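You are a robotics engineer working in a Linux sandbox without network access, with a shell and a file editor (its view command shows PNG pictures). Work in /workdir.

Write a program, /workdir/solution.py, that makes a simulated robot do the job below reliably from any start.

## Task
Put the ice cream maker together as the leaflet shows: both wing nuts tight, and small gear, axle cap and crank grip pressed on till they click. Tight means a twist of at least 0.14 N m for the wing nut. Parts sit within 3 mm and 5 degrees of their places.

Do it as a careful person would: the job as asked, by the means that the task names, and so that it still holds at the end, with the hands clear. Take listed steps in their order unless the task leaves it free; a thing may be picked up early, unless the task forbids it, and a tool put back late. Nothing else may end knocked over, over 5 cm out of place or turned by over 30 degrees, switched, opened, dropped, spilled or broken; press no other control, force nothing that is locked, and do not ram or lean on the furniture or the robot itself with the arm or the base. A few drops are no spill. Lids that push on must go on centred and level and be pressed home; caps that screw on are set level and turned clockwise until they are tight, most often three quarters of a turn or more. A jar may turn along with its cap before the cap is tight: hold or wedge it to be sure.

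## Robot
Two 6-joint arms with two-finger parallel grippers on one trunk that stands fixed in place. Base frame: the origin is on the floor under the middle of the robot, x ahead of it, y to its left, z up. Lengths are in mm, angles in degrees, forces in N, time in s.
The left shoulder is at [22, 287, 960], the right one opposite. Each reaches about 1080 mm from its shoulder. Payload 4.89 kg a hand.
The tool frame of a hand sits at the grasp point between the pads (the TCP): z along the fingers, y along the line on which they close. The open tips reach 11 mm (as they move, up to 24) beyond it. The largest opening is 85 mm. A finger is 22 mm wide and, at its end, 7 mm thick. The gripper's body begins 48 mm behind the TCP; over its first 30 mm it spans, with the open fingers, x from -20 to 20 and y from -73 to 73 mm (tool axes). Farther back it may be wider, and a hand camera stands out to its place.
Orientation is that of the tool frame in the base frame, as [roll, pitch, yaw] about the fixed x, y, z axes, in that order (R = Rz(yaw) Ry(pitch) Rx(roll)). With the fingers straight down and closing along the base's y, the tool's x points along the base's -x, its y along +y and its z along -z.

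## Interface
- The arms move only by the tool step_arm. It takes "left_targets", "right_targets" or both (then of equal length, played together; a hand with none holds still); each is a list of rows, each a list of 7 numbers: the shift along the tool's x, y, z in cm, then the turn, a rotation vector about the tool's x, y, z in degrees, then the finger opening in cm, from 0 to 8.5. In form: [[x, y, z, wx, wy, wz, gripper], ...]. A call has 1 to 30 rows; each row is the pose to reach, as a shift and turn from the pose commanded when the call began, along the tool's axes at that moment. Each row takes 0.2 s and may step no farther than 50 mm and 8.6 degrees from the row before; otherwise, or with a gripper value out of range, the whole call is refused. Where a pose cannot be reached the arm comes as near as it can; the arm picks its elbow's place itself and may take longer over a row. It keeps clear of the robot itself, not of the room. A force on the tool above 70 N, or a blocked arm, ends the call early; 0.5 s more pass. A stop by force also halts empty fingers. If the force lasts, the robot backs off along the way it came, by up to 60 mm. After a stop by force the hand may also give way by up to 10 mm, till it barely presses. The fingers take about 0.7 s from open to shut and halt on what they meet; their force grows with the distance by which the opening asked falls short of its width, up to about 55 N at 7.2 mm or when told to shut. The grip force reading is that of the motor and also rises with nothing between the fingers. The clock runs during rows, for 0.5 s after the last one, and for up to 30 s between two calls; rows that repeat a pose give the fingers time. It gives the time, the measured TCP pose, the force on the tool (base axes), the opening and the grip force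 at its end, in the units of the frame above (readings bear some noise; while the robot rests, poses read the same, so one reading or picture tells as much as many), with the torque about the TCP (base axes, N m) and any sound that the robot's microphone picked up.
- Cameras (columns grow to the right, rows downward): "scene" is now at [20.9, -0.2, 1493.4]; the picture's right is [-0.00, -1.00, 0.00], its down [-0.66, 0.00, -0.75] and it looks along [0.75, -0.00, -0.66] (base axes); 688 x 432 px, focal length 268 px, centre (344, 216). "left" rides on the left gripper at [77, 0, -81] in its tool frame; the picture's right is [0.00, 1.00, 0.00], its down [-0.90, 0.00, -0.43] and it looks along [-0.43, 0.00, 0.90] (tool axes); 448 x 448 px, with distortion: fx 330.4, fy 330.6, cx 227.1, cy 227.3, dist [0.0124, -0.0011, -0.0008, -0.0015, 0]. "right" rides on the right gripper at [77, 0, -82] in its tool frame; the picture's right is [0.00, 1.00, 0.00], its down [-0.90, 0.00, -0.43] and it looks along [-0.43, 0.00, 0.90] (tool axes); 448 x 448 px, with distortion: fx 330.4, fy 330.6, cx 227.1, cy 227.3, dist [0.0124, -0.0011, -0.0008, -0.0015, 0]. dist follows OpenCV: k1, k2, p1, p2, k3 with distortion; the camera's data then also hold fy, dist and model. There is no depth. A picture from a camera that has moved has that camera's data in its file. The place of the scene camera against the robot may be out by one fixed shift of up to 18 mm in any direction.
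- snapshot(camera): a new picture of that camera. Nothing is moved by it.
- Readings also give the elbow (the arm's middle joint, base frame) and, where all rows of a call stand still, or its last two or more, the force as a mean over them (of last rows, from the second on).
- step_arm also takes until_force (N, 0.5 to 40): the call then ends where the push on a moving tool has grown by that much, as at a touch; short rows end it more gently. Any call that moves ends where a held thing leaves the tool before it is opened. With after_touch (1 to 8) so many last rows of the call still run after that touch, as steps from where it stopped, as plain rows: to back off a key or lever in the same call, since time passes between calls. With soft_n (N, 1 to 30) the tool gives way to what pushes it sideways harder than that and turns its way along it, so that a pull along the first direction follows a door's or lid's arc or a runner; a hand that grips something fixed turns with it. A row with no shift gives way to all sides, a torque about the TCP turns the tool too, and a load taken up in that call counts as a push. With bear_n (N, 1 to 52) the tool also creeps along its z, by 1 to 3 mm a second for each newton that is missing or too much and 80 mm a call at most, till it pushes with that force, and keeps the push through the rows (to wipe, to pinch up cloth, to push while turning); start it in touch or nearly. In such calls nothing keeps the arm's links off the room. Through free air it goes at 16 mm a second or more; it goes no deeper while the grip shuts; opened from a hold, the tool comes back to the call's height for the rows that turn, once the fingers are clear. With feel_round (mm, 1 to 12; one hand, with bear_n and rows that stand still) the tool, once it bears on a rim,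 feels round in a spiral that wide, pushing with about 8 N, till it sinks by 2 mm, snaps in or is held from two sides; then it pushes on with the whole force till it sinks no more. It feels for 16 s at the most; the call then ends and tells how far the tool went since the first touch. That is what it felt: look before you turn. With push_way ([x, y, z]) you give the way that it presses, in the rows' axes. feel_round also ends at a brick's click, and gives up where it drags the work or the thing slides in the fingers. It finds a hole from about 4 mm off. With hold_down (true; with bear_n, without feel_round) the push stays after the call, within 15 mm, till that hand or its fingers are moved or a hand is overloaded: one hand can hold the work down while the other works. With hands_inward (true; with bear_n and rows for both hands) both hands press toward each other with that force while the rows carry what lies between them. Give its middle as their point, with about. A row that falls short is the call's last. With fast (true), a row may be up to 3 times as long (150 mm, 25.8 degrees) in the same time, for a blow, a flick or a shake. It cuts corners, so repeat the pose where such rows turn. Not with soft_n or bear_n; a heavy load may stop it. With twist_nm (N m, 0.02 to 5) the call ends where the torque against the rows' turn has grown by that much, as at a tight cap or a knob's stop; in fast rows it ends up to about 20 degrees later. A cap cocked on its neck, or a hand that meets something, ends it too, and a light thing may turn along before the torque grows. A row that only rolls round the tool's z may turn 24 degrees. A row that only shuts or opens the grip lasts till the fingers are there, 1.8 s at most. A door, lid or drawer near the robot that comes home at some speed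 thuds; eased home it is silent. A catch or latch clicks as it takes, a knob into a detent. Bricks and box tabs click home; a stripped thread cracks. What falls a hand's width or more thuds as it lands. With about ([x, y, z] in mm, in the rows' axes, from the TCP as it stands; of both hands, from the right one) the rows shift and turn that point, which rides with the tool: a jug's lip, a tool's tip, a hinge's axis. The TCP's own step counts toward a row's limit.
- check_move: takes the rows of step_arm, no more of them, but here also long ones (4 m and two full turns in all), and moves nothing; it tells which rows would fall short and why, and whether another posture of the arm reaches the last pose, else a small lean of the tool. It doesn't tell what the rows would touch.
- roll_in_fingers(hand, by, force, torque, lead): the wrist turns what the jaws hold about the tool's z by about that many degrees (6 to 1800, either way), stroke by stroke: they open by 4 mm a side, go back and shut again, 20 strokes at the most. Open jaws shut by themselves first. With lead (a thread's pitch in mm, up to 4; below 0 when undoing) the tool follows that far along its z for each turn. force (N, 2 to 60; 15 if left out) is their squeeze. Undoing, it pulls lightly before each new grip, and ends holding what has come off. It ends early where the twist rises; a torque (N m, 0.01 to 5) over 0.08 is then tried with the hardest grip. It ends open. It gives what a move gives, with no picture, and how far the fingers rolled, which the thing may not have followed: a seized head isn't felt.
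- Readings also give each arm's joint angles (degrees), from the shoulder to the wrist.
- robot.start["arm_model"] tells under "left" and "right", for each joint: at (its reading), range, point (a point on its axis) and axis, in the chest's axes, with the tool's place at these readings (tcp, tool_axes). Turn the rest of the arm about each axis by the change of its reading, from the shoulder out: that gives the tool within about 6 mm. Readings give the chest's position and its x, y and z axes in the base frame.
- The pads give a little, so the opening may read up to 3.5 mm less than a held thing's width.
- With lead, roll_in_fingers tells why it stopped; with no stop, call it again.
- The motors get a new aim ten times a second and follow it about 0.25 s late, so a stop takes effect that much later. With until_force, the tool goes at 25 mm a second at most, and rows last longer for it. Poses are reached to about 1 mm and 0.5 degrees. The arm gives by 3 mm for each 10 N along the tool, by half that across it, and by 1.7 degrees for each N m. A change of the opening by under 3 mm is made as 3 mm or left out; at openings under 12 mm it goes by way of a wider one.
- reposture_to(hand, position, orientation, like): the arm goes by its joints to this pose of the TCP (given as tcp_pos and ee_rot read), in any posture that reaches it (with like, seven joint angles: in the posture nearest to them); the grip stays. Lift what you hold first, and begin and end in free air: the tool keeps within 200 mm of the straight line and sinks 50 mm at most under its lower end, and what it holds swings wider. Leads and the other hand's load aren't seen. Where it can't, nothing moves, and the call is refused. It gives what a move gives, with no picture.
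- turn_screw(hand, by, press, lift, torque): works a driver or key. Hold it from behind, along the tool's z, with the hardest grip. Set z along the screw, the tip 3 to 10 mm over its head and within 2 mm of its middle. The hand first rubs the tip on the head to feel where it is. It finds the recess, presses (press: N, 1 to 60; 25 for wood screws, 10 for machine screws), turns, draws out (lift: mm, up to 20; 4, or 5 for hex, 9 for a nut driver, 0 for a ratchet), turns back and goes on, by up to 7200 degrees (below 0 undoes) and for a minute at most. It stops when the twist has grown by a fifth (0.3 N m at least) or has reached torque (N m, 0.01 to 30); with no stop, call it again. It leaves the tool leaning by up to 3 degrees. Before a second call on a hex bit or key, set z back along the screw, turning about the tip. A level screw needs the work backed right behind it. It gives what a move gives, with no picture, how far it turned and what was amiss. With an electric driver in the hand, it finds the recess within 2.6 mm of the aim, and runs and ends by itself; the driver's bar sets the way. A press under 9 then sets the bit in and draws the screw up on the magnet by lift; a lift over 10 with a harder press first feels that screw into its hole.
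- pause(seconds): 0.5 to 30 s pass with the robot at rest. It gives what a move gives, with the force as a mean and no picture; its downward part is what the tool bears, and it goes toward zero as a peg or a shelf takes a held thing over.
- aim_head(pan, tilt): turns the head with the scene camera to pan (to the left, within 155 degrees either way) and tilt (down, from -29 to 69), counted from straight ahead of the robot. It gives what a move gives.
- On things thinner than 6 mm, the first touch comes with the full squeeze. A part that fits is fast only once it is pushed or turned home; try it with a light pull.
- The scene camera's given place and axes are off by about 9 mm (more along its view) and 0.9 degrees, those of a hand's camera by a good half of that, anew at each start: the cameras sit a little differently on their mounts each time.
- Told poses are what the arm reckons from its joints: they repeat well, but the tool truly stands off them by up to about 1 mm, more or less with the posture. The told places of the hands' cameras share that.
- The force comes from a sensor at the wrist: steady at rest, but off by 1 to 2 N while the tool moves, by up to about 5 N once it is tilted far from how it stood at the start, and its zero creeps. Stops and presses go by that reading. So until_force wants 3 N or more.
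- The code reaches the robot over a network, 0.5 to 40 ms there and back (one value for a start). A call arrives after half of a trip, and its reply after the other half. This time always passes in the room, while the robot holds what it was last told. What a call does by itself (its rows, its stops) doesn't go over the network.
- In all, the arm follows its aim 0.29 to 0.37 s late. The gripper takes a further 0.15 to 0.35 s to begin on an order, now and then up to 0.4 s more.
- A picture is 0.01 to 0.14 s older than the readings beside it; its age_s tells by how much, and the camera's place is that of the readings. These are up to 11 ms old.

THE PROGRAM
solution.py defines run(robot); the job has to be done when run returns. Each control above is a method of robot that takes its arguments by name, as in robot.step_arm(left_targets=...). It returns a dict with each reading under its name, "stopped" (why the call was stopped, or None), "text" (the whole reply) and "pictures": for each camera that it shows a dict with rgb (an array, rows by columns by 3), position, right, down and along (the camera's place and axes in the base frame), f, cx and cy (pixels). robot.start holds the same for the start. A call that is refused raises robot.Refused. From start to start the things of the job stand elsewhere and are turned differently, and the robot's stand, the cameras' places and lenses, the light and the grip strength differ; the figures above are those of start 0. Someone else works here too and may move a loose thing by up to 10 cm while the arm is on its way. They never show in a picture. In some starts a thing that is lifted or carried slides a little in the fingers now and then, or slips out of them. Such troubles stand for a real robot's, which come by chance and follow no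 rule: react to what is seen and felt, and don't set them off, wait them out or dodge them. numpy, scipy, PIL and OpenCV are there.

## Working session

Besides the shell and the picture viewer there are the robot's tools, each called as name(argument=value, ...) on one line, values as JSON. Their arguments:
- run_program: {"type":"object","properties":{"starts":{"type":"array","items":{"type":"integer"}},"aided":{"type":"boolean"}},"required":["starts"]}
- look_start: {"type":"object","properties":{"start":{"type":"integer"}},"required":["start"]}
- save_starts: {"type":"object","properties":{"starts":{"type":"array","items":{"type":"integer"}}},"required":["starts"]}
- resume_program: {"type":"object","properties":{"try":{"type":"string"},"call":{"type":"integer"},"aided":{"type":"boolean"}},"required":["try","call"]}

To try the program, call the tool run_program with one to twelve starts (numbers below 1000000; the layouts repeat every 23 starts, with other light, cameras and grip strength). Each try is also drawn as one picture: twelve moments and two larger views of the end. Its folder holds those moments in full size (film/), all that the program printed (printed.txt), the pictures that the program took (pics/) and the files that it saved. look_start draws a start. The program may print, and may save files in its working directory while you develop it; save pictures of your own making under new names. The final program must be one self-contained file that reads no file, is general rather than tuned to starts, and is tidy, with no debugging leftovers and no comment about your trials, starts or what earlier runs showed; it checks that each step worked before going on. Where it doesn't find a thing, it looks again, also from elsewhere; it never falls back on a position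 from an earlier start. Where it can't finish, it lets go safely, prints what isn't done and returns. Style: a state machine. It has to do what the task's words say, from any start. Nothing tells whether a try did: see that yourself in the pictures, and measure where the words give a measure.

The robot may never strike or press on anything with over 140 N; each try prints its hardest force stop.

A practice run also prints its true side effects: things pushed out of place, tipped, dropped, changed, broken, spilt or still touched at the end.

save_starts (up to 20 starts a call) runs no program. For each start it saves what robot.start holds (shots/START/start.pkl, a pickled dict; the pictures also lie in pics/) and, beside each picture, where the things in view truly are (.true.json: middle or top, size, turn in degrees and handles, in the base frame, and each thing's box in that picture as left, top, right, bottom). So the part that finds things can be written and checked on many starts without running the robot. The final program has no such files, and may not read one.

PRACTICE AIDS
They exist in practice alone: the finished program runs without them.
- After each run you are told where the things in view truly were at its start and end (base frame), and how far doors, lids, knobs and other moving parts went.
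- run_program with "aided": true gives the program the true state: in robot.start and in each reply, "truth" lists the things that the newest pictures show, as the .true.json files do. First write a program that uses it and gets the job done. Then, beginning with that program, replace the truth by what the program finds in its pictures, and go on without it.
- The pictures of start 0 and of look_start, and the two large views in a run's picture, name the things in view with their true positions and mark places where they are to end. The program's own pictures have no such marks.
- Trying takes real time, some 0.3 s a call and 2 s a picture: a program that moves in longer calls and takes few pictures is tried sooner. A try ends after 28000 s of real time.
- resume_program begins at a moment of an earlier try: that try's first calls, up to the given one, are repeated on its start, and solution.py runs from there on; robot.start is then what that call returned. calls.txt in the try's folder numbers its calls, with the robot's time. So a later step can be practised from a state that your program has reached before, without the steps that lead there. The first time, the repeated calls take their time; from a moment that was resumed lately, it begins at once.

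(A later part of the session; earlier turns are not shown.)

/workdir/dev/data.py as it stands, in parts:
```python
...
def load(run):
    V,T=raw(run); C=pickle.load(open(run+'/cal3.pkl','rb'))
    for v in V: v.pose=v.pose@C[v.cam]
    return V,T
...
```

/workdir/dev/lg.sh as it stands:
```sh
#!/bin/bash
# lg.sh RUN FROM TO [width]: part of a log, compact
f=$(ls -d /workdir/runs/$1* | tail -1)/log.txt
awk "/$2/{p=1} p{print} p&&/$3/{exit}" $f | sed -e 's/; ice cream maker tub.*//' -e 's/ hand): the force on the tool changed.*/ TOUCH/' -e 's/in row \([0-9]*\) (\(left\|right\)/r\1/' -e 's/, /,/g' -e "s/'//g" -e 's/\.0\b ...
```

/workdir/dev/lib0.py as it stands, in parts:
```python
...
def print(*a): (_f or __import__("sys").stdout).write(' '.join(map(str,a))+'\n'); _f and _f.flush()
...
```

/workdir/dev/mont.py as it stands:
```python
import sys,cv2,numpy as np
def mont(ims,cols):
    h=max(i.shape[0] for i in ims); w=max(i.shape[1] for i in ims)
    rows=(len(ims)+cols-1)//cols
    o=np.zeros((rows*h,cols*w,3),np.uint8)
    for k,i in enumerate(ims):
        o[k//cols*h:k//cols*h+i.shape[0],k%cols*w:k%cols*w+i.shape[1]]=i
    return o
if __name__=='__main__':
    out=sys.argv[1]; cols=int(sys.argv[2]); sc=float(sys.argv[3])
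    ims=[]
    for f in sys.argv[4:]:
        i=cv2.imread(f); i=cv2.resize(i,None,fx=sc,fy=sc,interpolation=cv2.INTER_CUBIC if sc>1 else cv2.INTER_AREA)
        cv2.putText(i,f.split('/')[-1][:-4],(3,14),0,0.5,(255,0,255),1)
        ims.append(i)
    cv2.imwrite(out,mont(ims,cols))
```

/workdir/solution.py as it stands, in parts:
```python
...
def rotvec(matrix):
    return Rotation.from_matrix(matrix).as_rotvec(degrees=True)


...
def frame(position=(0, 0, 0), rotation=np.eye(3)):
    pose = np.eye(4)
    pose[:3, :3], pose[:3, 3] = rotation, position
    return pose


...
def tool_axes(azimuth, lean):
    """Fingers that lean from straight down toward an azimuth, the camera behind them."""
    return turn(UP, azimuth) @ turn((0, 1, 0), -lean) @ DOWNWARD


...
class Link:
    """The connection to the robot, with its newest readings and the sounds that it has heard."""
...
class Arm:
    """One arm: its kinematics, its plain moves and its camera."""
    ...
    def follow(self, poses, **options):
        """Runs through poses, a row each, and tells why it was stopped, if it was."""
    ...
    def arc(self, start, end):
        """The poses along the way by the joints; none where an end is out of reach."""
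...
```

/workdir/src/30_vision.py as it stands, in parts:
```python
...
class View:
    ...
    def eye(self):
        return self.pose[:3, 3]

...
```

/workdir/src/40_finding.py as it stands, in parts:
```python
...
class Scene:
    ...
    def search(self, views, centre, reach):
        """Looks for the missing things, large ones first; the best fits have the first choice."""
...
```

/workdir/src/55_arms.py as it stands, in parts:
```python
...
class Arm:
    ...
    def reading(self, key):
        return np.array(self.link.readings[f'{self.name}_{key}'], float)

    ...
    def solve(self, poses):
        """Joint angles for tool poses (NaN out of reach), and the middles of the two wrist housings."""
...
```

```bash
cd /workdir; dev/lg.sh 021_start94 '== pick gear bridge' 'NOMATCH' 200 | head -60
```

```text
== pick gear bridge call 178 time 325.2
 . 179 [332.9] r n18 p[900.4,-322.7,872.4] F[0.5,-0.4,1.2] T[0.15,0.06,-0.02] w20 
 . 180 [334.3] r n4 p[901.4,-326.2,862.1] F[0.5,-0.7,1.1] T[0.19,0.06,-0.02] w20 
ready 0.58 of 0.59 [-0.4 0.3 -0.1] tilt 0.3 yaw -0.2 #45
 truth gear bridge [931,-355,786] yaw 103 tilt 5 z [759,814]
 . 182 [337.7] r n13 {uf4.5} p[898,-354.8,809.3] F[0.1,-0.4,1.3] T[0.16,0.02,0] w20 
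 . 183 [339.4] r n2 p[898.2,-354.6,809.5] F[0.4,-0.7,1.9] T[0.16,0.01,-0.04] w10 
 . 184 [340.8] r n4 {uf15} p[898.7,-354.8,823.4] F[-0.2,-0.6,-0.8] T[0.16,0.04,0] w10 
== line_up gear bridge call 184 time 340.8
 . 185 [342] r n1 p[898.3,-355.1,842.7] F[0.2,-0.8,-0.8] T[0.17,0.09,-0.03] w10 
 . 186 [343.7] r n18 p[913.3,-303.6,879.8] F[0.5,-0.7,0.8] T[0.14,0.05,-0.03] w0 r7 hand): the held thing left the tool; the commanded pose is now the measured one 
!! TROUBLE Trouble(the way was blocked: stopped r7 hand): the held thing left the tool; the commanded pose is now the measured one)
== recover gear bridge call 186 time 343.7
 . 187 [345.4] r n2 p[913.2,-303.8,879.8] F[0.1,-0.7,0.6] T[0.13,0,-0.01] w20 
 . 188 [347.8] r n6 {uf15} p[913.7,-292.7,918] F[0.3,-0.8,0.3] T[0.13,0.02,-0.01] w20 
== choose gear bridge call 188 time 347.8
== seek gear bridge call 188 time 347.8
 . 189 [349.7] r n5 p[866.8,-328.5,980.5] F[0.1,0.2,0.9] T[-0.03,0.02,-0.01] w84.8 
 . 191 [353.7] r n16 p[884.5,-210.5,964.1] F[1.1,-0.5,0.6] T[0.09,0.14,-0.01] w84.8 
 . 193 [356.6] r n11 p[744.2,-268,906.3] F[1.2,-1.2,0.1] T[0.13,0.13,0.08] w84.8 
found bridge 0.86 [ 967.8 -332.3 784.5] tilt 14.4 yaw 168.5 roll 14
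== look gear bridge call 194 time 356.6
 . 195 [373.8] r n6 p[886.6,-311.2,970.2] F[0.5,-0.1,0.1] T[0,0.05,0.01] w84.8 
 . 197 [377.2] r n13 p[932.4,-409.2,970.3] F[0.6,0.6,0.6] T[-0.13,0.09,0.01] w84.8 
look 0.9 [ 983.4 -336.6 760.7] tilt 14.5 yaw 168.4 #46
 truth gear bridge [967,-333,785] yaw 79 tilt 14 z [750,820]
== plan gear bridge call 198 time 377.2
plan [ 967.8 -332.4 784.9] tilt 14.5 yaw 168.4 roll 14 7.25 right w 9.4 lean 28.92 to [915.7 178.2 759. ] tilt 0 yaw 150
== pick gear bridge call 198 time 377.2
 . 199 [385.6] r n8 p[911.1,-352.5,867] F[0.4,-0.1,0.4] T[-0.05,0.02,0.04] w20.8 
ready 0.6 of 0.61 [-0. 0. 0.1] tilt 0.1 yaw -0.2 #47
 truth gear bridge [967,-333,785] yaw 79 tilt 14 z [750,820]
 . 201 [389] r n13 {uf4.5} p[931.2,-330.9,815] F[0,0.1,0.6] T[-0.1,-0.02,0] w20.8 
 . 202 [390.5] r n2 p[931.3,-330.9,815.1] F[0.1,-0.2,0.6] T[-0.14,0,-0.02] w10 
 . 203 [391.9] r n4 {uf15} p[931.1,-330.8,828.8] F[0.4,0,-1.9] T[-0.02,0.06,0.03] w10 
== set_down gear bridge call 203 time 391.9
 . 204 [393.5] r n3 p[930.4,-330.6,894.3] F[0.4,0.4,-1.5] T[-0.1,0.08,0.01] w10 
 . 205 [397] r n14 p[856.5,203.8,970.9] F[0.3,-0.9,-1.7] T[0.1,0.04,0.09] w10 
 . 206 [399.2] r n8 p[857.2,203.8,821.3] F[0.6,-0.4,-1.4] T[0.03,0.1,0.09] w10 
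 . 207 [402.1] r n12 {uf4} p[856.3,204.1,798.8] F[0.4,0.1,1.2] T[-0.07,0.05,0.06] w10 r12 TOUCH
set down [915.1 177.8 759.1] tilt 0.1 yaw 149.7
 . 208 [403.6] r n2 p[856.3,204.1,798.8] F[0.1,-0.6,0.5] T[0,0.01,0.08] w21.2 
 . 209 [405.2] r n5 p[818.6,193.9,844.5] F[0.5,-0.9,-0.3] T[0.07,-0.01,0.11] w21.2 
== choose gear bridge call 209 time 405.2
== look gear bridge call 209 time 405.2
 . 210 [409.9] r n19 p[560.1,-419.7,1050.4] F[0.5,0.1,0.6] T[-0.03,0.06,0] w21.2 
 . 211 [411.2] r n3 p[560.1,-419.5,1029.7] F[0.2,-0.4,0.7] T[0.05,0.02,0.01] w21.2 
 . 212 [413.9] l n10 p[814.5,212.2,967.3] F[-0.8,1.6,0.4] T[-0.21,-0.1,-0.02] w85.2 
 . 214 [417.3] l n13 p[859.8,111.8,967.7] F[-0.3,1.9,0.3] T[-0.26,-0.03,-0.02] w85.2 
look 0.91 [915.8 178.1 759. ] tilt 0.1 yaw 150.8 #48
 truth gear bridge [897,189,778] yaw 61 tilt 0 z [759,798]
== plan gear bridge call 215 time 417.3
plan [897. 188.6 778.5] tilt 0.1 yaw 150.8 roll 0 3.36 left w 9.4 lean 48.06 to None
== pick gear bridge call 215 time 417.3
 . 216 [424] l n18 p[854.9,145.6,859.6] F[-0.8,-1.7,-1.2] T[0.33,-0.12,-0.01] w20.8 
 . 217 [426.3] l n8 p[851.4,150.4,836.4] F[-0.3,-1.7,-2] T[0.4,-0.06,0.07] w20.8 
ready 0.59 of 0.63 [ 0.3 0.2 -0.1] tilt 0.4 yaw -0.1 #49
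 truth gear bridge [897,189,778] yaw 61 tilt 0 z [759,798]
 . 219 [429.9] l n14 {uf4.5} p[862.9,194.6,797.1] F[-1,-2.2,-2] T[0.45,-0.13,0] w20.8 
 . 220 [431.3] l n2 p[863,194.6,797.1] F[-1,-2.1,-1.9] T[0.46,-0.12,0.04] w10 
```

```bash
cd /workdir; for r in runs/020_start27 runs/021_*; do echo "--- $r"; grep -n -A1 '^held' $r/log.txt | grep -v '^--' | paste - - | python3 -c "
import sys,re
for l in sys.stdin:
    m=re.search(r'held ([\d.]+) slip \[(.*?)\] moved \[(.*?)\] \[(.*?)\] \[(.*?)\] tilt ([\d.]+) yaw (\S+) #(\d+)',l)
    if not m: continue
    mv=[float(x) for x in m[3].split()]; rv=[float(x) for x in m[4].split()]
    if max(map(abs,mv))>1.5 or max(map(abs,rv))>2.5 or float(m[1])<.3:
        t=l.split('truth ')[1].split('; ice')[0][:95] if 'truth ' in l else ''
        print('#'+m[8],m[1],'mv',[round(x,1) for x in mv],'rv',[round(x) for x in rv],'at',m[5],'t',m[6],'|',t.strip())
"; grep -c 'left the tool' $r/log.txt; grep -c '== pick' $r/log.txt; done 2>&1 | cut -c1-210
```

```text
--- runs/020_start27
0
9
--- runs/021_start101
#4 0.39 mv [-0.1, -0.7, -3.8] rv [1, -1, 1] at 843.6 -51.7 914.9 t 1.4 | cream can [842.0, -53.0, 957.0] yaw -38.0 tilt 0 z [918.0, 996.0]
#6 0.29 mv [-0.3, -0.1, -0.0] rv [0, 0, 0] at 839.9 -52.3 786.5 t 0.2 | cream can [839.0, -53.0, 829.0] yaw -38.0 tilt 1 z [789.0, 869.0]
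#12 0.24 mv [0.2, -0.2, -0.0] rv [0, 0, 0] at 840.6 -51.2 917.4 t 0.3 | dasher [841.0, -51.0, 977.0] yaw 90.0 tilt 0 z [916.0, 1038.0]
#14 0.33 mv [-0.3, 1.1, 4.7] rv [0, -16, 0] at 830.8 -20.3 865.2 t 16.3 | dasher [839.0, -51.0, 916.0] yaw 90.0 tilt 1 z [855.0, 977.0]
0
3
--- runs/021_start102
#2 0.36 mv [-0.3, -0.8, -6.3] rv [1, -1, 1] at 841.7  99.2 910.9 t 1.2 | cream can [839.0, 98.0, 957.0] yaw -93.0 tilt 1 z [917.0, 997.0]
#14 0.43 mv [3.2, 1.4, -19.9] rv [1, -18, -1] at 819.8  79.6 841.3 t 17.7 | dasher [841.0, 100.0, 917.0] yaw 89.0 tilt 0 z [856.0, 977.0]
0
2
--- runs/021_start113
#2 0.26 mv [0.1, -0.2, -0.1] rv [1, 1, 0] at 891.8  -1.7 918.7 t 1.1 | cream can [891.0, -3.0, 958.0] yaw 156.0 tilt 0 z [918.0, 997.0]
#4 0.36 mv [0.6, -0.5, -4.9] rv [0, -2, 0] at 890.8   0.4 781.1 t 1.5 | cream can [891.0, -3.0, 825.0] yaw 156.0 tilt 1 z [785.0, 865.0]
#10 0.26 mv [-0.9, 2.5, 10.0] rv [-1, -17, 0] at 871.4  27.9 931.4 t 16.7 | dasher [890.0, 1.0, 978.0] yaw 91.0 tilt 0 z [917.0, 1038.0]
#12 0.42 mv [2.9, -3.8, 0.1] rv [0, 7, -1] at 899.7 -15.6 917.6 t 7.5 | dasher [901.0, -15.0, 971.0] yaw 90.0 tilt 17 z [904.0, 1039.0]
#20 0.22 mv [4.9, -0.1, -19.3] rv [-1, -15, -1] at 868.2  -2.9 901.3 t 14.8 | dasher [889.0, 0.0, 986.0] yaw -90.0 tilt 1 z [925.0, 1046.0]
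#22 0.38 mv [2.8, -0.1, 2.8] rv [0, 7, 0] at 908.3  -1.1 921.6 t 6.9 | dasher [889.0, 1.0, 1004.0] yaw -90.0 tilt 16 z [943.0, 1064.0]
#24 0.24 mv [0.0, -0.1, -0.0] rv [0, 0, 0] at 890.3  -0.7 856.6 t 0.3 | dasher [882.0, 1.0, 940.0] yaw -91.0 tilt 9 z [879.0, 1002.0]
0
3
--- runs/021_start94
#2 0.32 mv [0.7, -3.1, -9.0] rv [0, 1, 0] at  892.1 -104.7  908.2 t 1.6 | cream can [893.0, -106.0, 954.0] yaw -78.0 tilt 4 z [910.0, 997.0]
#4 0.17 mv [0.1, -0.5, -0.1] rv [0, 0, 1] at  890.  -101.   916.6 t 0.1 | cream can [891.0, -102.0, 962.0] yaw -78.0 tilt 3 z [920.0, 1004.0]
#7 0.32 mv [1.1, -1.1, -7.7] rv [1, 0, 1] at 891.8 -99.3 909.7 t 1.3 | cream can [892.0, -102.0, 956.0] yaw 141.0 tilt 1 z [916.0, 997.0]
#9 0.23 mv [0.1, -0.1, -0.0] rv [0, 0, 0] at  889.9 -100.6  917.1 t 0.2 | cream can [890.0, -102.0, 964.0] yaw 141.0 tilt 1 z [924.0, 1003.0]
#11 0.23 mv [0.2, -0.1, -0.0] rv [0, 0, 0] at  890.6 -100.7  785.6 t 0.3 | cream can [890.0, -102.0, 832.0] yaw 142.0 tilt 1 z [793.0, 872.0]
#17 0.29 mv [0.4, 0.5, -0.1] rv [0, 0, 0] at 890.4 -98.8 917.9 t 0.2 | dasher [890.0, -100.0, 978.0] yaw -90.0 tilt 0 z [918.0, 1039.0]
#29 0.53 mv [3.2, -4.4, -17.4] rv [0, -15, 0] at 890.3 -98.3 901.6 t 15.6 | can cover [890.0, -99.0, 928.0] yaw -55.0 tilt 1 z [916.0, 939.0]
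#31 0.18 mv [0.2, -1.9, 5.9] rv [0, -24, 0] at 886.2 -86.5 924.5 t 24.1 | can cover [888.0, -95.0, 943.0] yaw -71.0 tilt 15 z [921.0, 965.0]
4
8
--- runs/021_start96
#2 0.37 mv [-0.2, -0.8, -1.6] rv [0, 0, 1] at 837.4  -2.8 914.8 t 0.2 | cream can [837.0, -3.0, 955.0] yaw 86.0 tilt 1 z [916.0, 995.0]
#22 0.38 mv [-0.1, 0.6, 0.3] rv [0, 5, 0] at 840.3  -1.5 917.1 t 5.1 | can cover [840.0, 0.0, 928.0] yaw 12.0 tilt 1 z [916.0, 939.0]
#118 0.24 mv [0.2, 0.0, 0.3] rv [0, 0, 0] at 903.3  -3.1 925.9 t 0.3 | axle cap [904.0, -2.0, 933.0] yaw -40.0 tilt 90 z [922.0, 944.0]
#120 0.3 mv [0.1, -0.4, -10.0] rv [0, -24, 0] at 905.7  -2.3 906.  t 23.8 | axle cap [904.0, -3.0, 920.0] yaw -41.0 tilt 90 z [909.0, 931.0]
3
16
--- runs/021_start97
#10 0.28 mv [-0.2, -0.3, -0.0] rv [0, 0, 0] at 839.6 -50.8 916.3 t 0.1 | dasher [840.0, -51.0, 976.0] yaw 90.0 tilt 0 z [916.0, 1037.0]
#12 0.32 mv [-0.1, 2.1, 6.5] rv [-1, -16, 0] at 828.2 -19.7 867.1 t 16.4 | dasher [839.0, -51.0, 916.0] yaw 91.0 tilt 0 z [856.0, 977.0]
0
2
```

```bash
cd /workdir; cat dev/build.py; cat dev/ns.py; cp solution.py /tmp/sol_021.py
cat > dev/exp.py <<'EOF'
"""exp.py FILE: solution.py = src (without dev tail) + an experiment"""
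import sys,glob
src=''.join(open(f).read()+'\n\n' for f in sorted(glob.glob('/workdir/src/*.py')))
open('/workdir/solution.py','w').write(src+open(sys.argv[1]).read())
EOF
cat > /tmp/e1.py <<'EOF'
def run(robot):
    link=Link(robot); arm=Arm(link,'left'); out=[]
    goal=frame((896,1,990),tool_axes(-50,-16))
    arm.follow(arm.arc(arm.pose,goal)+[goal]*3)
    def step(d,n,tag,**o):
        p=arm.pose; loc=p[:3,:3].T@np.array(d,float)
        rows=[[*(loc*min((k+1)/n[0],1)/10),0,0,0] for k in range(n[0]+n[1])]
        arm.rows(rows,**o); q=arm.pose
        out.append('%s cmd %s n%s got %s rot %s'%(tag,np.round(d,2),n,(q[:3,3]-p[:3,3]).round(1),rotvec(q[:3,:3]@p[:3,:3].T).round(2)))
    for i in range(3): step((0,0,0),(1,1),'zero')
    for s in (0.2,0.4,0.7,1,1.5,2.5):
        for d in ((1,0,0),(1,0,0),(-1,0,0),(0,1,0),(0,-1,0),(0,-1,0)):
            step(np.multiply(d,s),(1,1),'small')
        step((0,0,0),(1,3),'zero')
    for i in range(4): step((0.5*(-1)**i,0.5,0),(1,6),'long')
    for i in range(6): step((0.5*(-1)**(i//2),-0.5,3*(-1)**i),(2,1),'withz')
    for i in range(6): step((0.5*(-1)**(i//2),0.5,8*(-1)**i),(3,1),'withz')
    for i in range(4): step((0,0,8*(-1)**i),(3,1),'z',until_force=5)
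    open('log.txt','w').write('\n'.join(out))
EOF
python3 dev/exp.py /tmp/e1.py
```

```text
"""build.py [final]: joins src/*.py into solution.py; 'final' strips the #DEV lines."""
import sys,glob
final='final' in sys.argv; out=''
for f in sorted(glob.glob('/workdir/src/*.py')):
    t=''.join(l for l in open(f) if not(final and l.rstrip().endswith('#DEV'))).strip('\n')
    if t: out+=('\n\n\n' if out else '')+t
open('/workdir/solution.py','w').write(out+'\n'); compile(out,'solution.py','exec'); print(out.count('\n')+1,'lines')
"""exec this: loads the program's pieces (with DEV lines) into the namespace."""
import sys,glob,pickle,time,os,json
sys.path.insert(0,'/workdir/dev')
for _f in sorted(glob.glob('/workdir/src/*.py')): exec(compile(open(_f).read(),_f,'exec'))
from mont import mont
np.set_printoptions(suppress=True,precision=2,linewidth=160)
def log(*a): print(*a)
```

run_program(starts=[4])

```text
start 4: the program crashed; ended at 0 s after 0 calls; force stops 0; side effects: none; picture: runs/022_start4/film.png
truly, at the start (base frame, mm): cream can middle [837.0, 172.0, 798.0], turned 26.0 degrees; dasher middle [725.0, 170.0, 820.0], turned -90.0 degrees; can cover middle [870.0, 290.0, 770.0], turned -90.0 degrees; gear bridge middle [861.0, -230.0, 786.0], turned -90.0 degrees; flanged bush middle [791.0, 411.0, 767.0], turned 78.0 degrees; crank wheel middle [715.0, -180.0, 774.0], turned -90.0 degrees; wing nut middle [728.0, 88.0, 766.0], turned -145.0 degrees; wing nut middle [644.0, 173.0, 768.0], turned -49.0 degrees; small gear middle [833.0, -382.0, 764.0], turned -162.0 degrees; axle cap middle [680.0, -285.0, 767.0], turned -90.0 degrees; crank grip middle [700.0, -329.0, 770.0], turned 176.0 degrees; ice cream maker tub middle [840.0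, 0.0, 824.0], turned -90.0 degrees; ice cream maker work board middle [790.0, 0.0, 774.0], turned -90.0 degrees
truly, at the end (base frame, mm): cream can middle [837.0, 172.0, 798.0], turned 26.0 degrees; dasher middle [725.0, 170.0, 820.0], turned -90.0 degrees; can cover middle [870.0, 290.0, 770.0], turned -90.0 degrees; gear bridge middle [861.0, -230.0, 786.0], turned -90.0 degrees; flanged bush middle [791.0, 411.0, 767.0], turned 78.0 degrees; crank wheel middle [715.0, -180.0, 774.0], turned -90.0 degrees; wing nut middle [728.0, 88.0, 766.0], turned -145.0 degrees; wing nut middle [644.0, 173.0, 768.0], turned -49.0 degrees; small gear middle [833.0, -382.0, 764.0], turned -162.0 degrees; axle cap middle [680.0, -285.0, 767.0], turned -90.0 degrees; crank grip middle [700.0, -329.0, 770.0], turned 176.0 degrees; ice cream maker tub middle [840.0, 0.0, 824.0], turned -90.0 degrees; ice cream maker work board middle [790.0, 0.0, 774.0], turned -90.0 degrees
Traceback (most recent call last):
  File "solution.py", line 1868, in run
    arm.follow(arm.arc(arm.pose,goal)+[goal]*3)
               ~~~~~~~~~~~~~~~~~~~~~~^~~~~~~~~
TypeError: unsupported operand type(s) for +: 'NoneType' and 'list'
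```

```bash
cd /workdir; sed -i 's/goal=frame((896,1,990),tool_axes(-50,-16))/goal=frame((870,1,970),tool_axes(-45,16))/' /tmp/e1.py; python3 dev/exp.py /tmp/e1.py; cat > /tmp/t.py <<'EOF'
exec(open('/workdir/dev/ns.py').read())
st=pickle.load(open('/workdir/shots/4/start.pkl','rb'))
class R: start=st
arm=Arm(Link(R),'left'); print(arm.solve(frame((870,1,970),tool_axes(-45,16)))[0], len(arm.arc(arm.pose,frame((870,1,970),tool_axes(-45,16)))))
EOF
python3 /tmp/t.py
```

```text
[ 16.9   55.4   37.99 107.58  82.54 -27.17] 8
```

run_program(starts=[4], aided=true)

```text
start 4: the program ran to its end; ended at 80 s after 66 calls; force stops 0; side effects: none; picture: runs/023_start4/film.png
truly, at the start (base frame, mm): cream can middle [837.0, 172.0, 798.0], turned 26.0 degrees; dasher middle [725.0, 170.0, 820.0], turned -90.0 degrees; can cover middle [870.0, 290.0, 770.0], turned -90.0 degrees; gear bridge middle [861.0, -230.0, 786.0], turned -90.0 degrees; flanged bush middle [791.0, 411.0, 767.0], turned 78.0 degrees; crank wheel middle [715.0, -180.0, 774.0], turned -90.0 degrees; wing nut middle [728.0, 88.0, 766.0], turned -145.0 degrees; wing nut middle [644.0, 173.0, 768.0], turned -49.0 degrees; small gear middle [833.0, -382.0, 764.0], turned -162.0 degrees; axle cap middle [680.0, -285.0, 767.0], turned -90.0 degrees; crank grip middle [700.0, -329.0, 770.0], turned 176.0 degrees; ice cream maker tub middle [840.0, 0.0, 824.0], turned -90.0 degrees; ice cream maker work board middle [790.0, 0.0, 774.0], turned -90.0 degrees
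truly, at the end (base frame, mm): cream can middle [837.0, 172.0, 798.0], turned 26.0 degrees; dasher middle [725.0, 170.0, 820.0], turned -90.0 degrees; can cover middle [870.0, 290.0, 770.0], turned -90.0 degrees; gear bridge middle [861.0, -230.0, 786.0], turned -90.0 degrees; flanged bush middle [791.0, 411.0, 767.0], turned 78.0 degrees; crank wheel middle [715.0, -180.0, 774.0], turned -90.0 degrees; wing nut middle [728.0, 88.0, 766.0], turned -145.0 degrees; wing nut middle [644.0, 173.0, 768.0], turned -49.0 degrees; small gear middle [833.0, -382.0, 764.0], turned -162.0 degrees; axle cap middle [680.0, -285.0, 767.0], turned -90.0 degrees; crank grip middle [700.0, -329.0, 770.0], turned 176.0 degrees; ice cream maker tub middle [840.0, 0.0, 824.0], turned -90.0 degrees; ice cream maker work board middle [790.0, 0.0, 774.0], turned -90.0 degrees; ice cream maker leaflet middle [1117.0, -5.0, 883.0], turned -105.0 degrees
```

```bash
cd /workdir; cat runs/023_start4/log.txt | sed 's/  */ /g'
```

```text
zero cmd [0 0 0] n(1, 1) got [0. 0. 0.] rot [0. 0. 0.]
zero cmd [0 0 0] n(1, 1) got [0. 0. 0.] rot [0. 0. 0.]
zero cmd [0 0 0] n(1, 1) got [0. 0. 0.] rot [0. 0. 0.]
small cmd [0.2 0. 0. ] n(1, 1) got [0. 0. 0.] rot [0. 0. 0.]
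small cmd [0.2 0. 0. ] n(1, 1) got [ 1.2 0.1 -0.3] rot [0. 0. 0.]
small cmd [-0.2 0. 0. ] n(1, 1) got [0. 0. 0.2] rot [0. 0. 0.]
small cmd [0. 0.2 0. ] n(1, 1) got [0. 0. 0.] rot [0. 0. 0.]
small cmd [ 0. -0.2 0. ] n(1, 1) got [0. 0. 0.] rot [0. 0. 0.]
small cmd [ 0. -0.2 0. ] n(1, 1) got [0. 0. 0.] rot [0. 0. 0.]
zero cmd [0 0 0] n(1, 3) got [0. 0. 0.] rot [0. 0. 0.]
small cmd [0.4 0. 0. ] n(1, 1) got [0. 0. 0.] rot [0. 0. 0.]
small cmd [0.4 0. 0. ] n(1, 1) got [0. 0. 0.] rot [0. 0. 0.]
small cmd [-0.4 0. 0. ] n(1, 1) got [0. 0. 0.] rot [0. 0. 0.]
small cmd [0. 0.4 0. ] n(1, 1) got [0. 0. 0.] rot [0. 0. 0.]
small cmd [ 0. -0.4 0. ] n(1, 1) got [0. 0. 0.] rot [0. 0. 0.]
small cmd [ 0. -0.4 0. ] n(1, 1) got [0. 0. 0.] rot [0. 0. 0.]
zero cmd [0 0 0] n(1, 3) got [0. 0. 0.] rot [0. 0. 0.]
small cmd [0.7 0. 0. ] n(1, 1) got [ 1.1 -0.3 -0.4] rot [0. 0. 0.]
small cmd [0.7 0. 0. ] n(1, 1) got [ 0. -0.1 0.2] rot [0. 0. 0.]
small cmd [-0.7 0. 0. ] n(1, 1) got [ 0. 0. -0.1] rot [0. 0. 0.]
small cmd [0. 0.7 0. ] n(1, 1) got [0. 0. 0.] rot [0. 0. 0.]
small cmd [ 0. -0.7 0. ] n(1, 1) got [0. 0. 0.] rot [0. 0. 0.]
small cmd [ 0. -0.7 0. ] n(1, 1) got [-0.2 -0.8 0.2] rot [0. 0. 0.]
zero cmd [0 0 0] n(1, 3) got [0.1 0. 0.1] rot [0. 0. 0.]
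small cmd [1 0 0] n(1, 1) got [ 1.1 0.1 -0.2] rot [0. 0. 0.]
small cmd [1 0 0] n(1, 1) got [ 1. -0.2 0.7] rot [0. 0. 0.]
small cmd [-1 0 0] n(1, 1) got [-1. -0.1 -0.2] rot [0. 0. 0.]
small cmd [0 1 0] n(1, 1) got [-0.1 1. 0.1] rot [0. 0. 0.]
small cmd [ 0 -1 0] n(1, 1) got [-0.1 -0.9 0. ] rot [0. 0. 0.]
small cmd [ 0 -1 0] n(1, 1) got [ 0. -1. -0.2] rot [0. 0. 0.]
zero cmd [0 0 0] n(1, 3) got [0. 0. 0.] rot [0. 0. 0.]
small cmd [1.5 0. 0. ] n(1, 1) got [ 1. -0.2 0. ] rot [0. 0. 0.]
small cmd [1.5 0. 0. ] n(1, 1) got [ 2.1 -0.1 0.2] rot [0. 0. 0.]
small cmd [-1.5 0. 0. ] n(1, 1) got [-1.9 0.1 -0.1] rot [0. 0. 0.]
small cmd [0. 1.5 0. ] n(1, 1) got [0. 2.1 0.2] rot [0. 0. 0.]
small cmd [ 0. -1.5 0. ] n(1, 1) got [ 0.1 -1.9 0. ] rot [0. 0. 0.]
small cmd [ 0. -1.5 0. ] n(1, 1) got [-0.1 -1.2 0.3] rot [0. 0. 0.]
zero cmd [0 0 0] n(1, 3) got [0. 0. 0.] rot [0. 0. 0.]
small cmd [2.5 0. 0. ] n(1, 1) got [2.7 0.1 0. ] rot [0. 0. 0.]
small cmd [2.5 0. 0. ] n(1, 1) got [ 2.1 -0.2 -0.4] rot [0. 0. 0.]
small cmd [-2.5 0. 0. ] n(1, 1) got [-2. 0. 0.3] rot [0. 0. 0.]
small cmd [0. 2.5 0. ] n(1, 1) got [-0.1 2.2 -0.4] rot [0. 0. 0.]
small cmd [ 0. -2.5 0. ] n(1, 1) got [ 0.1 -1.9 0.1] rot [0. 0. 0.]
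small cmd [ 0. -2.5 0. ] n(1, 1) got [-0.1 -3.1 0.1] rot [0. 0. 0.]
zero cmd [0 0 0] n(1, 3) got [0. 0. 0.2] rot [0. 0. 0.]
long cmd [0.5 0.5 0. ] n(1, 6) got [0. 0. 0.] rot [0. 0. 0.]
long cmd [-0.5 0.5 0. ] n(1, 6) got [ 0.1 1.2 -0.1] rot [0. 0. 0.]
long cmd [0.5 0.5 0. ] n(1, 6) got [0. 0. 0.] rot [0. 0. 0.]
long cmd [-0.5 0.5 0. ] n(1, 6) got [0.1 0.9 0. ] rot [0. 0. 0.]
withz cmd [ 0.5 -0.5 3. ] n(2, 1) got [-0.2 -0.3 3.3] rot [0. 0. 0.]
withz cmd [ 0.5 -0.5 -3. ] n(2, 1) got [ 1. -1. -3.4] rot [0. 0. 0.]
withz cmd [-0.5 -0.5 3. ] n(2, 1) got [-1.1 0.1 2.8] rot [0. 0. 0.]
withz cmd [-0.5 -0.5 -3. ] n(2, 1) got [ 0.1 -0.6 -2.2] rot [0. 0. 0.]
withz cmd [ 0.5 -0.5 3. ] n(2, 1) got [ 0. -0.3 2. ] rot [0. 0. 0.]
withz cmd [ 0.5 -0.5 -3. ] n(2, 1) got [ 0.9 -0.8 -2.7] rot [0. 0. 0.]
withz cmd [0.5 0.5 8. ] n(3, 1) got [0.1 1. 7.6] rot [0. 0. 0.]
withz cmd [ 0.5 0.5 -8. ] n(3, 1) got [ 0.7 -0.2 -7.8] rot [0. 0. 0.]
withz cmd [-0.5 0.5 8. ] n(3, 1) got [-0.3 1.1 8.3] rot [0. 0. 0.]
withz cmd [-0.5 0.5 -8. ] n(3, 1) got [-0.6 0. -8.1] rot [0. 0. 0.]
withz cmd [0.5 0.5 8. ] n(3, 1) got [0.8 1. 8.1] rot [0. 0. 0.]
withz cmd [ 0.5 0.5 -8. ] n(3, 1) got [ 0.1 0.2 -8. ] rot [0. 0. 0.]
z cmd [0 0 8] n(3, 1) got [-0.1 -0.4 7.9] rot [0. 0. 0.]
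z cmd [ 0 0 -8] n(3, 1) got [ 0.2 -0.2 -8.2] rot [0. 0. 0.]
z cmd [0 0 8] n(3, 1) got [0. 0.3 8. ] rot [0. 0. 0.]
z cmd [ 0 0 -8] n(3, 1) got [-0.2 -0.1 -8. ] rot [0. 0. 0.]
```

```bash
cd /workdir; dev/lg.sh 021_start96 '== insert small gear' '== look crank wheel' 150 | grep -v truth; dev/lg.sh 021_start96 '== insert crank wheel' '== look axle cap' 150 | grep -v truth; dev/lg.sh 021_start94 ' 220 ' 'NOMATCH' 170 | head -24; grep -n -B3 -A3 'not in the hand\|sits badly' runs/020_start27/log.txt | cut -c1-150 | head -40
```

```text
== insert small gear call 391 time 842.9
 . 392 [844.1] r n1 p[848,10.8,944.3] F[0.3,0.5,-1.1] T[-0.08,0.04,0] w33.9 
 . 393 [845.8] r n5 {uf5} p[847.7,10.8,927.2] F[-0.6,0.6,-1] T[-0.08,-0.09,-0.02] w33.9 
held 0.64 slip [ 0.03 0.22 -0. ] moved [ 0.21 -0.09 -0.01] [ 0.05 -0.15 -0.04] [847.7 9.4 901.6] tilt 0.3 yaw -121.3 #91
machine 0.45 [847.1 9.3 758.6] tilt 0 yaw -13.3 #92
 base bridge 0.53 [ 0.7 0.2 107.5] tilt 0.1 yaw 0.2 #93
 . 395 [847.1] r n2 p[848.8,10.7,922.9] F[-0.2,0.4,-0.4] T[-0.08,-0.02,0] w33.9 
 . 396 [848.2] r n2 p[847.6,10.9,922.8] F[0,0.3,-0.4] T[-0.06,-0.01,0.01] w33.9 
 . 397 [849.3] r n2 p[847.5,11.1,922.7] F[0.1,0.5,0] T[-0.08,0.01,0.01] w33.9 
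 . 398 [851.4] r n7 {uf4} p[848.3,10.9,910.8] F[0.5,0.8,1.7] T[-0.14,0.08,0.02] w33.9 
peck 0 foot [ 1.05 0.43 126.63] gate 136
seated [ 1.05 0.43 126.63] of 127
 . 399 [852.9] r n2 p[848,11,909.6] F[0,0.9,0.1] T[-0.13,0.01,-0.02] w45.6 
 . 400 [854.6] r n5 p[843.6,2.8,969.5] F[0,0.8,-0.7] T[-0.11,-0.04,0.01] w45.6 
== press small gear call 400 time 854.6
 . 401 [856.1] r n3 p[850.3,13.2,950.5] F[0,1.1,0.2] T[-0.16,0.01,0.01] w13.5 
machine 0.49 [846.9 9.5 758.7] tilt 0 yaw -13.3 #94
 base gear 0.62 [ 1.1 1. 127. ] tilt 0 yaw -107.9 #95
 . 403 [857.4] r n2 p[850.1,13.8,929.5] F[-0.1,1,0.2] T[-0.16,-0.02,0.02] w13.5 
 . 404 [859.8] r n10 {uf3.5} p[850.3,13.8,920.7] F[-0.4,1.1,1] T[-0.15,-0.05,0] w13.5 r10 TOUCH
 . 405 [860.9] r n2 p[850.2,13.8,920.6] F[-0.3,1.1,3.7] T[-0.16,-0.01,0.01] w13.5 
 . 406 [862] r n2 p[850.2,13.8,920.3] F[-0.5,1.4,8.5] T[-0.21,0.03,0] w13.5 
 . 407 [863.1] r n2 p[851.1,14.5,920.3] F[-1.3,-0.6,12.5] T[-0.15,0.1,-0.01] w13.5 
 . 408 [864.2] r n2 p[850.9,14.5,919.3] F[-1.9,-0.8,18] T[-0.04,0.17,0.01] w14.1 [heard: snap]
 . 409 [865.7] r n4 p[850.8,15,947.8] F[0.3,0,-0.4] T[-0.01,0.02,0.01] w13.5 
== check small gear call 409 time 865.7
 . 410 [869.6] r n15 p[811.5,32.3,979.4] F[0,0.7,-1.4] T[-0.17,-0.06,0.03] w85.2 
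 . 412 [872.6] r n11 p[810.8,-10.7,978.8] F[-0.1,1.2,-0.6] T[-0.18,-0.03,-0.03] w85.2 
machine 0.47 [846.7 9.6 758.6] tilt 0 yaw -13.4 #96
check 0.59 off [ 1.43 0.82 -0.35] tilt 0.56 yaw -121.54 #97
== choose small gear call 413 time 872.6
== look crank wheel call 413 time 872.6
== insert crank wheel call 462 time 964.1
 . 463 [965.4] r n1 p[930.7,-21.6,964.7] F[-0.1,0.2,0] T[-0.08,-0.07,-0.01] w8.1 
 . 464 [966.9] r n4 {uf5} p[929.6,-20.7,951.3] F[0.1,0.4,0.1] T[-0.13,-0.02,0.03] w8.1 
held 0.52 slip [ 0.12 0.19 -0. ] moved [ 0.21 0.07 -0.01] [-0.01 0.17 -0. ] [902.4 -2.9 912.3] tilt 0.4 yaw -14 #106
machine 0.38 [846.8 9.9 758.7] tilt 0 yaw -13.8 #107
 base bridge 0.42 [ 0.7 0.1 107.5] tilt 0.1 yaw 0.1 #108
 . 466 [968.2] r n2 p[930.2,-21.1,948.2] F[-0.1,0.9,-0.3] T[-0.17,-0.05,-0.02] w8.1 
 . 467 [969.9] r n5 {uf4} p[930.4,-20.6,939.1] F[0.8,1.2,0.9] T[-0.22,-0.01,-0.02] w8.1 
peck 0 foot [ 57.87 0.52 141.26] gate 147
held 0.55 slip [-0.05 -0.16 -0. ] moved [-0.17 -0.01 0.01] [0.23 0.21 0.07] [902.9 -3.3 900.1] tilt 0.2 yaw -13.5 #109
machine 0.39 [847.1 9.7 758.7] tilt 0 yaw -13.5 #110
 base gear 0.6 [ 0.9 1.2 125.7] tilt 0.6 yaw -108.1 #111
 . 469 [971.3] r n2 p[930.3,-20.8,936.3] F[2.8,1.5,0.6] T[-0.06,-0.1,-0.06] w8.1 
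 . 470 [972.4] r n2 p[930.1,-20.4,936.9] F[0.4,0.9,-0.1] T[-0.14,-0.05,-0.01] w8.1 
 . 471 [974.7] r n8 {uf4} p[930.4,-20.7,923] F[0.9,0.6,3.6] T[-0.06,0.05,-0.01] w8.1 
peck 0 foot [ 57.35 0.49 125.31] gate 136
seated [ 57.35 0.49 125.31] of 126
 . 472 [976.2] r n2 p[930,-21.2,922] F[0.6,1,0.3] T[-0.16,0.04,0.02] w19.5 
 . 473 [977.9] r n5 p[922.6,-52.1,972.9] F[0.6,0.6,0.6] T[-0.14,0.04,0.02] w19.5 
== check crank wheel call 473 time 977.9
 . 474 [982] r n16 p[835.1,14.5,1013.6] F[-0.1,0.9,-0.3] T[-0.17,-0.02,0] w85.2 
 . 476 [985] r n11 p[855,-54.4,1013.7] F[-0.5,0.8,0.5] T[-0.15,-0.06,-0.02] w85.2 
machine 0.44 [846.5 9.2 758.6] tilt 0 yaw -13.3 #112
check 0.55 off [ 0.24 -0.07 -0.58] tilt 0.17 yaw -13.38 #113
== choose crank wheel call 477 time 985
== look axle cap call 477 time 985
 . 220 [431.3] l n2 p[863,194.6,797.1] F[-1,-2.1,-1.9] T[0.46,-0.12,0.04] w10 
 . 221 [432.8] l n4 {uf15} p[862.9,194.8,810.7] F[-0.5,-1.5,-3.5] T[0.41,-0.02,0.01] w10 
== line_up gear bridge call 221 time 432.8
 . 222 [434.5] l n3 p[863,194.7,876.2] F[-0.9,-1.1,-4.7] T[0.49,-0.1,-0.03] w10 
 . 223 [439.1] l n19 p[909.5,42.9,950.1] F[-0.6,1.6,-0.5] T[-0.26,-0.04,-0.05] w10 
 . 224 [440.5] l n15 p[914.9,7.8,993.5] F[-0.6,1.7,1.3] T[-0.16,-0.05,-0.03] w0 r5 hand): the held thing left the tool; the commanded pose is now the measured one [heard:
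!! TROUBLE Trouble(the way was blocked: stopped r5 hand): the held thing left the tool; the commanded pose is now the measured one)
== recover gear bridge call 224 time 440.5
 . 225 [442] l n2 p[914.7,7.6,993.6] F[-0.7,1.6,0.6] T[-0.17,-0.08,-0.02] w20 
== withdraw gear bridge call 225 time 442
 . 226 [445.9] l n16 p[559.6,419.8,1030.4] F[0.2,0.8,0.1] T[-0.11,0.04,-0.01] w20 
== report gear bridge call 226 time 445.9
```

```bash
cd /workdir; cat > /tmp/e2.py <<'EOF'
def run(robot):
    link=Link(robot); arm=Arm(link,'left'); out=[]
    goal=frame((870,1,970),tool_axes(-45,16))
    arm.follow(arm.arc(arm.pose,goal)+[goal]*3)
    out.append('goal %s %s'%(arm.reading('tcp_pos'),arm.reading('ee_rot')))
    def step(d,r,tag,n=1,**o):
        p=arm.pose; loc=p[:3,:3].T@np.array(d,float); rr=p[:3,:3].T@np.array(r,float)
        s=arm.rows([[*(loc/10*min((k+1)/n,1)),*(rr*min((k+1)/n,1))] for k in range(n+1)],**o); q=arm.pose
        out.append('%s %s %s got %s %s | %s %s %s'%(tag,d,r,(q[:3,3]-p[:3,3]).round(1),rotvec(q[:3,:3]@p[:3,:3].T).round(1),arm.reading('tcp_pos'),arm.reading('ee_rot'),(s or '')[:60]))
    for ax in np.eye(3)[::-1]:
        for i in range(7): step((0,0,0),tuple((ax*0.25).tolist()),'rot')
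    step((160,0,0),(0,0,0),'far',5); out.append(link.readings['text'][:400])
    step((-160,0,0),(0,0,0),'back',5)
    open('log.txt','w').write('\n'.join(out))
EOF
python3 dev/exp.py /tmp/e2.py
```

```text
(no output)
```

run_program(starts=[4], aided=true)

```text
start 4: the program ran to its end; ended at 27 s after 24 calls; force stops 0; side effects: none; picture: runs/024_start4/film.png
truly, at the start (base frame, mm): cream can middle [837.0, 172.0, 798.0], turned 26.0 degrees; dasher middle [725.0, 170.0, 820.0], turned -90.0 degrees; can cover middle [870.0, 290.0, 770.0], turned -90.0 degrees; gear bridge middle [861.0, -230.0, 786.0], turned -90.0 degrees; flanged bush middle [791.0, 411.0, 767.0], turned 78.0 degrees; crank wheel middle [715.0, -180.0, 774.0], turned -90.0 degrees; wing nut middle [728.0, 88.0, 766.0], turned -145.0 degrees; wing nut middle [644.0, 173.0, 768.0], turned -49.0 degrees; small gear middle [833.0, -382.0, 764.0], turned -162.0 degrees; axle cap middle [680.0, -285.0, 767.0], turned -90.0 degrees; crank grip middle [700.0, -329.0, 770.0], turned 176.0 degrees; ice cream maker tub middle [840.0, 0.0, 824.0], turned -90.0 degrees; ice cream maker work board middle [790.0, 0.0, 774.0], turned -90.0 degrees
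truly, at the end (base frame, mm): cream can middle [837.0, 172.0, 798.0], turned 26.0 degrees; dasher middle [725.0, 170.0, 820.0], turned -90.0 degrees; can cover middle [870.0, 290.0, 770.0], turned -90.0 degrees; gear bridge middle [861.0, -230.0, 786.0], turned -90.0 degrees; flanged bush middle [791.0, 411.0, 767.0], turned 78.0 degrees; crank wheel middle [715.0, -180.0, 774.0], turned -90.0 degrees; wing nut middle [728.0, 88.0, 766.0], turned -145.0 degrees; wing nut middle [644.0, 173.0, 768.0], turned -49.0 degrees; small gear middle [833.0, -382.0, 764.0], turned -162.0 degrees; axle cap middle [680.0, -285.0, 767.0], turned -90.0 degrees; crank grip middle [700.0, -329.0, 770.0], turned 176.0 degrees; ice cream maker tub middle [840.0, 0.0, 824.0], turned -90.0 degrees; ice cream maker work board middle [790.0, 0.0, 774.0], turned -90.0 degrees; ice cream maker leaflet middle [1117.0, -5.0, 883.0], turned -105.0 degrees
```

```bash
cd /workdir; cat runs/024_start4/log.txt | sed 's/  */ /g'
```

```text
goal [869.5 0.6 969.9] [-180. 15.9 135. ]
rot (0, 0, 0) (0.0, 0.0, 0.25) got [0. 0.1 0. ] [0. 0. 0.] | [869.5 0.7 969.9] [-180. 15.9 135. ] 
rot (0, 0, 0) (0.0, 0.0, 0.25) got [-0.1 -0.1 0. ] [-0. -0. 0.5] | [869.4 0.6 969.9] [-180. 15.9 135.5] 
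rot (0, 0, 0) (0.0, 0.0, 0.25) got [0.1 0. 0. ] [0. 0. 0.] | [869.5 0.6 969.9] [-180. 15.9 135.5] 
rot (0, 0, 0) (0.0, 0.0, 0.25) got [-0.1 0. 0. ] [ 0. -0. 0.5] | [869.4 0.6 969.9] [180. 15.9 136. ] 
rot (0, 0, 0) (0.0, 0.0, 0.25) got [0. 0. 0.] [0. 0. 0.] | [869.4 0.6 969.9] [180. 15.9 136. ] 
rot (0, 0, 0) (0.0, 0.0, 0.25) got [0. 0. 0.] [-0. 0. 0.5] | [869.4 0.6 969.9] [180. 15.9 136.5] 
rot (0, 0, 0) (0.0, 0.0, 0.25) got [0. 0. 0.] [0. 0. 0.] | [869.4 0.6 969.9] [180. 15.9 136.5] 
rot (0, 0, 0) (0.0, 0.25, 0.0) got [0. 0. 0.] [0. 0. 0.] | [869.4 0.6 969.9] [180. 15.9 136.5] 
rot (0, 0, 0) (0.0, 0.25, 0.0) got [ 0. 0. -0.2] [0.1 0.5 0.5] | [869.4 0.6 969.7] [-179.7 15.5 137.1] 
rot (0, 0, 0) (0.0, 0.25, 0.0) got [0.1 0. 0.2] [0. 0. 0.] | [869.5 0.6 969.9] [-179.7 15.5 137.1] 
rot (0, 0, 0) (0.0, 0.25, 0.0) got [0. 0. 0.1] [-0. 0.4 0. ] | [869.5 0.6 970. ] [-179.4 15.2 137.2] 
rot (0, 0, 0) (0.0, 0.25, 0.0) got [0. 0. 0.] [0. 0. 0.] | [869.5 0.6 970. ] [-179.4 15.2 137.2] 
rot (0, 0, 0) (0.0, 0.25, 0.0) got [0. 0. 0.] [-0. 0.6 -0. ] | [869.5 0.6 970. ] [-179. 14.8 137.3] 
rot (0, 0, 0) (0.0, 0.25, 0.0) got [0.1 0. 0. ] [0. 0. 0.] | [869.6 0.6 970. ] [-179. 14.8 137.3] 
rot (0, 0, 0) (0.25, 0.0, 0.0) got [0. 0. 0.] [0. 0. 0.] | [869.6 0.6 970. ] [-179. 14.8 137.3] 
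rot (0, 0, 0) (0.25, 0.0, 0.0) got [0.1 0.2 0.2] [ 0.5 -0. 0. ] | [869.7 0.8 970.2] [-179.4 14.5 137.2] 
rot (0, 0, 0) (0.25, 0.0, 0.0) got [ 0. 0. -0.1] [0. 0. 0.] | [869.7 0.8 970.1] [-179.4 14.5 137.2] 
rot (0, 0, 0) (0.25, 0.0, 0.0) got [ 0.1 -0.1 0.2] [ 0.6 0. -0. ] | [869.8 0.7 970.3] [-179.8 14.1 137.1] 
rot (0, 0, 0) (0.25, 0.0, 0.0) got [-0.1 0. -0.2] [0. 0. 0.] | [869.7 0.7 970.1] [-179.8 14.1 137.1] 
rot (0, 0, 0) (0.25, 0.0, 0.0) got [ 0. -0.2 0.1] [ 0.5 -0. -0. ] | [869.7 0.5 970.2] [179.8 13.8 137. ] 
rot (0, 0, 0) (0.25, 0.0, 0.0) got [0. 0.1 0. ] [0. 0. 0.] | [869.7 0.6 970.2] [179.8 13.8 137. ] 
far (160, 0, 0) (0, 0, 0) got [41.7 0.7 -2. ] [0. 0. 0.] | [911.4 1.3 968.2] [179.8 13.8 137. ] 
time: 25.2
left_tcp_pos: [911.4, 1.3, 968.2]
left_ee_rot: [179.8, 13.8, 137.0]
left_wrist_force: [0.4, 0.6, -0.5]
left_ft_torque: [-0.07, 0.03, -0.02]
left_width: 85.2
left_gripper_force: 0.0
left_joint angles: [16.5, 72.2, 0.0, 4.3, 88.9, 84.1, -25.8]
left_elbow: [446.0, 298.2, 1089.9]
left hand out of reach, approached as far as the arm can: row 2 (row 2: joint 3 at its end (1 is at the shoulder
back (-160, 0, 0) (0, 0, 0) got [-160.2 1. 1.4] [-0.1 -0.1 0. ] | [751.2 2.3 969.6] [179.8 13.9 137. ] 
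```

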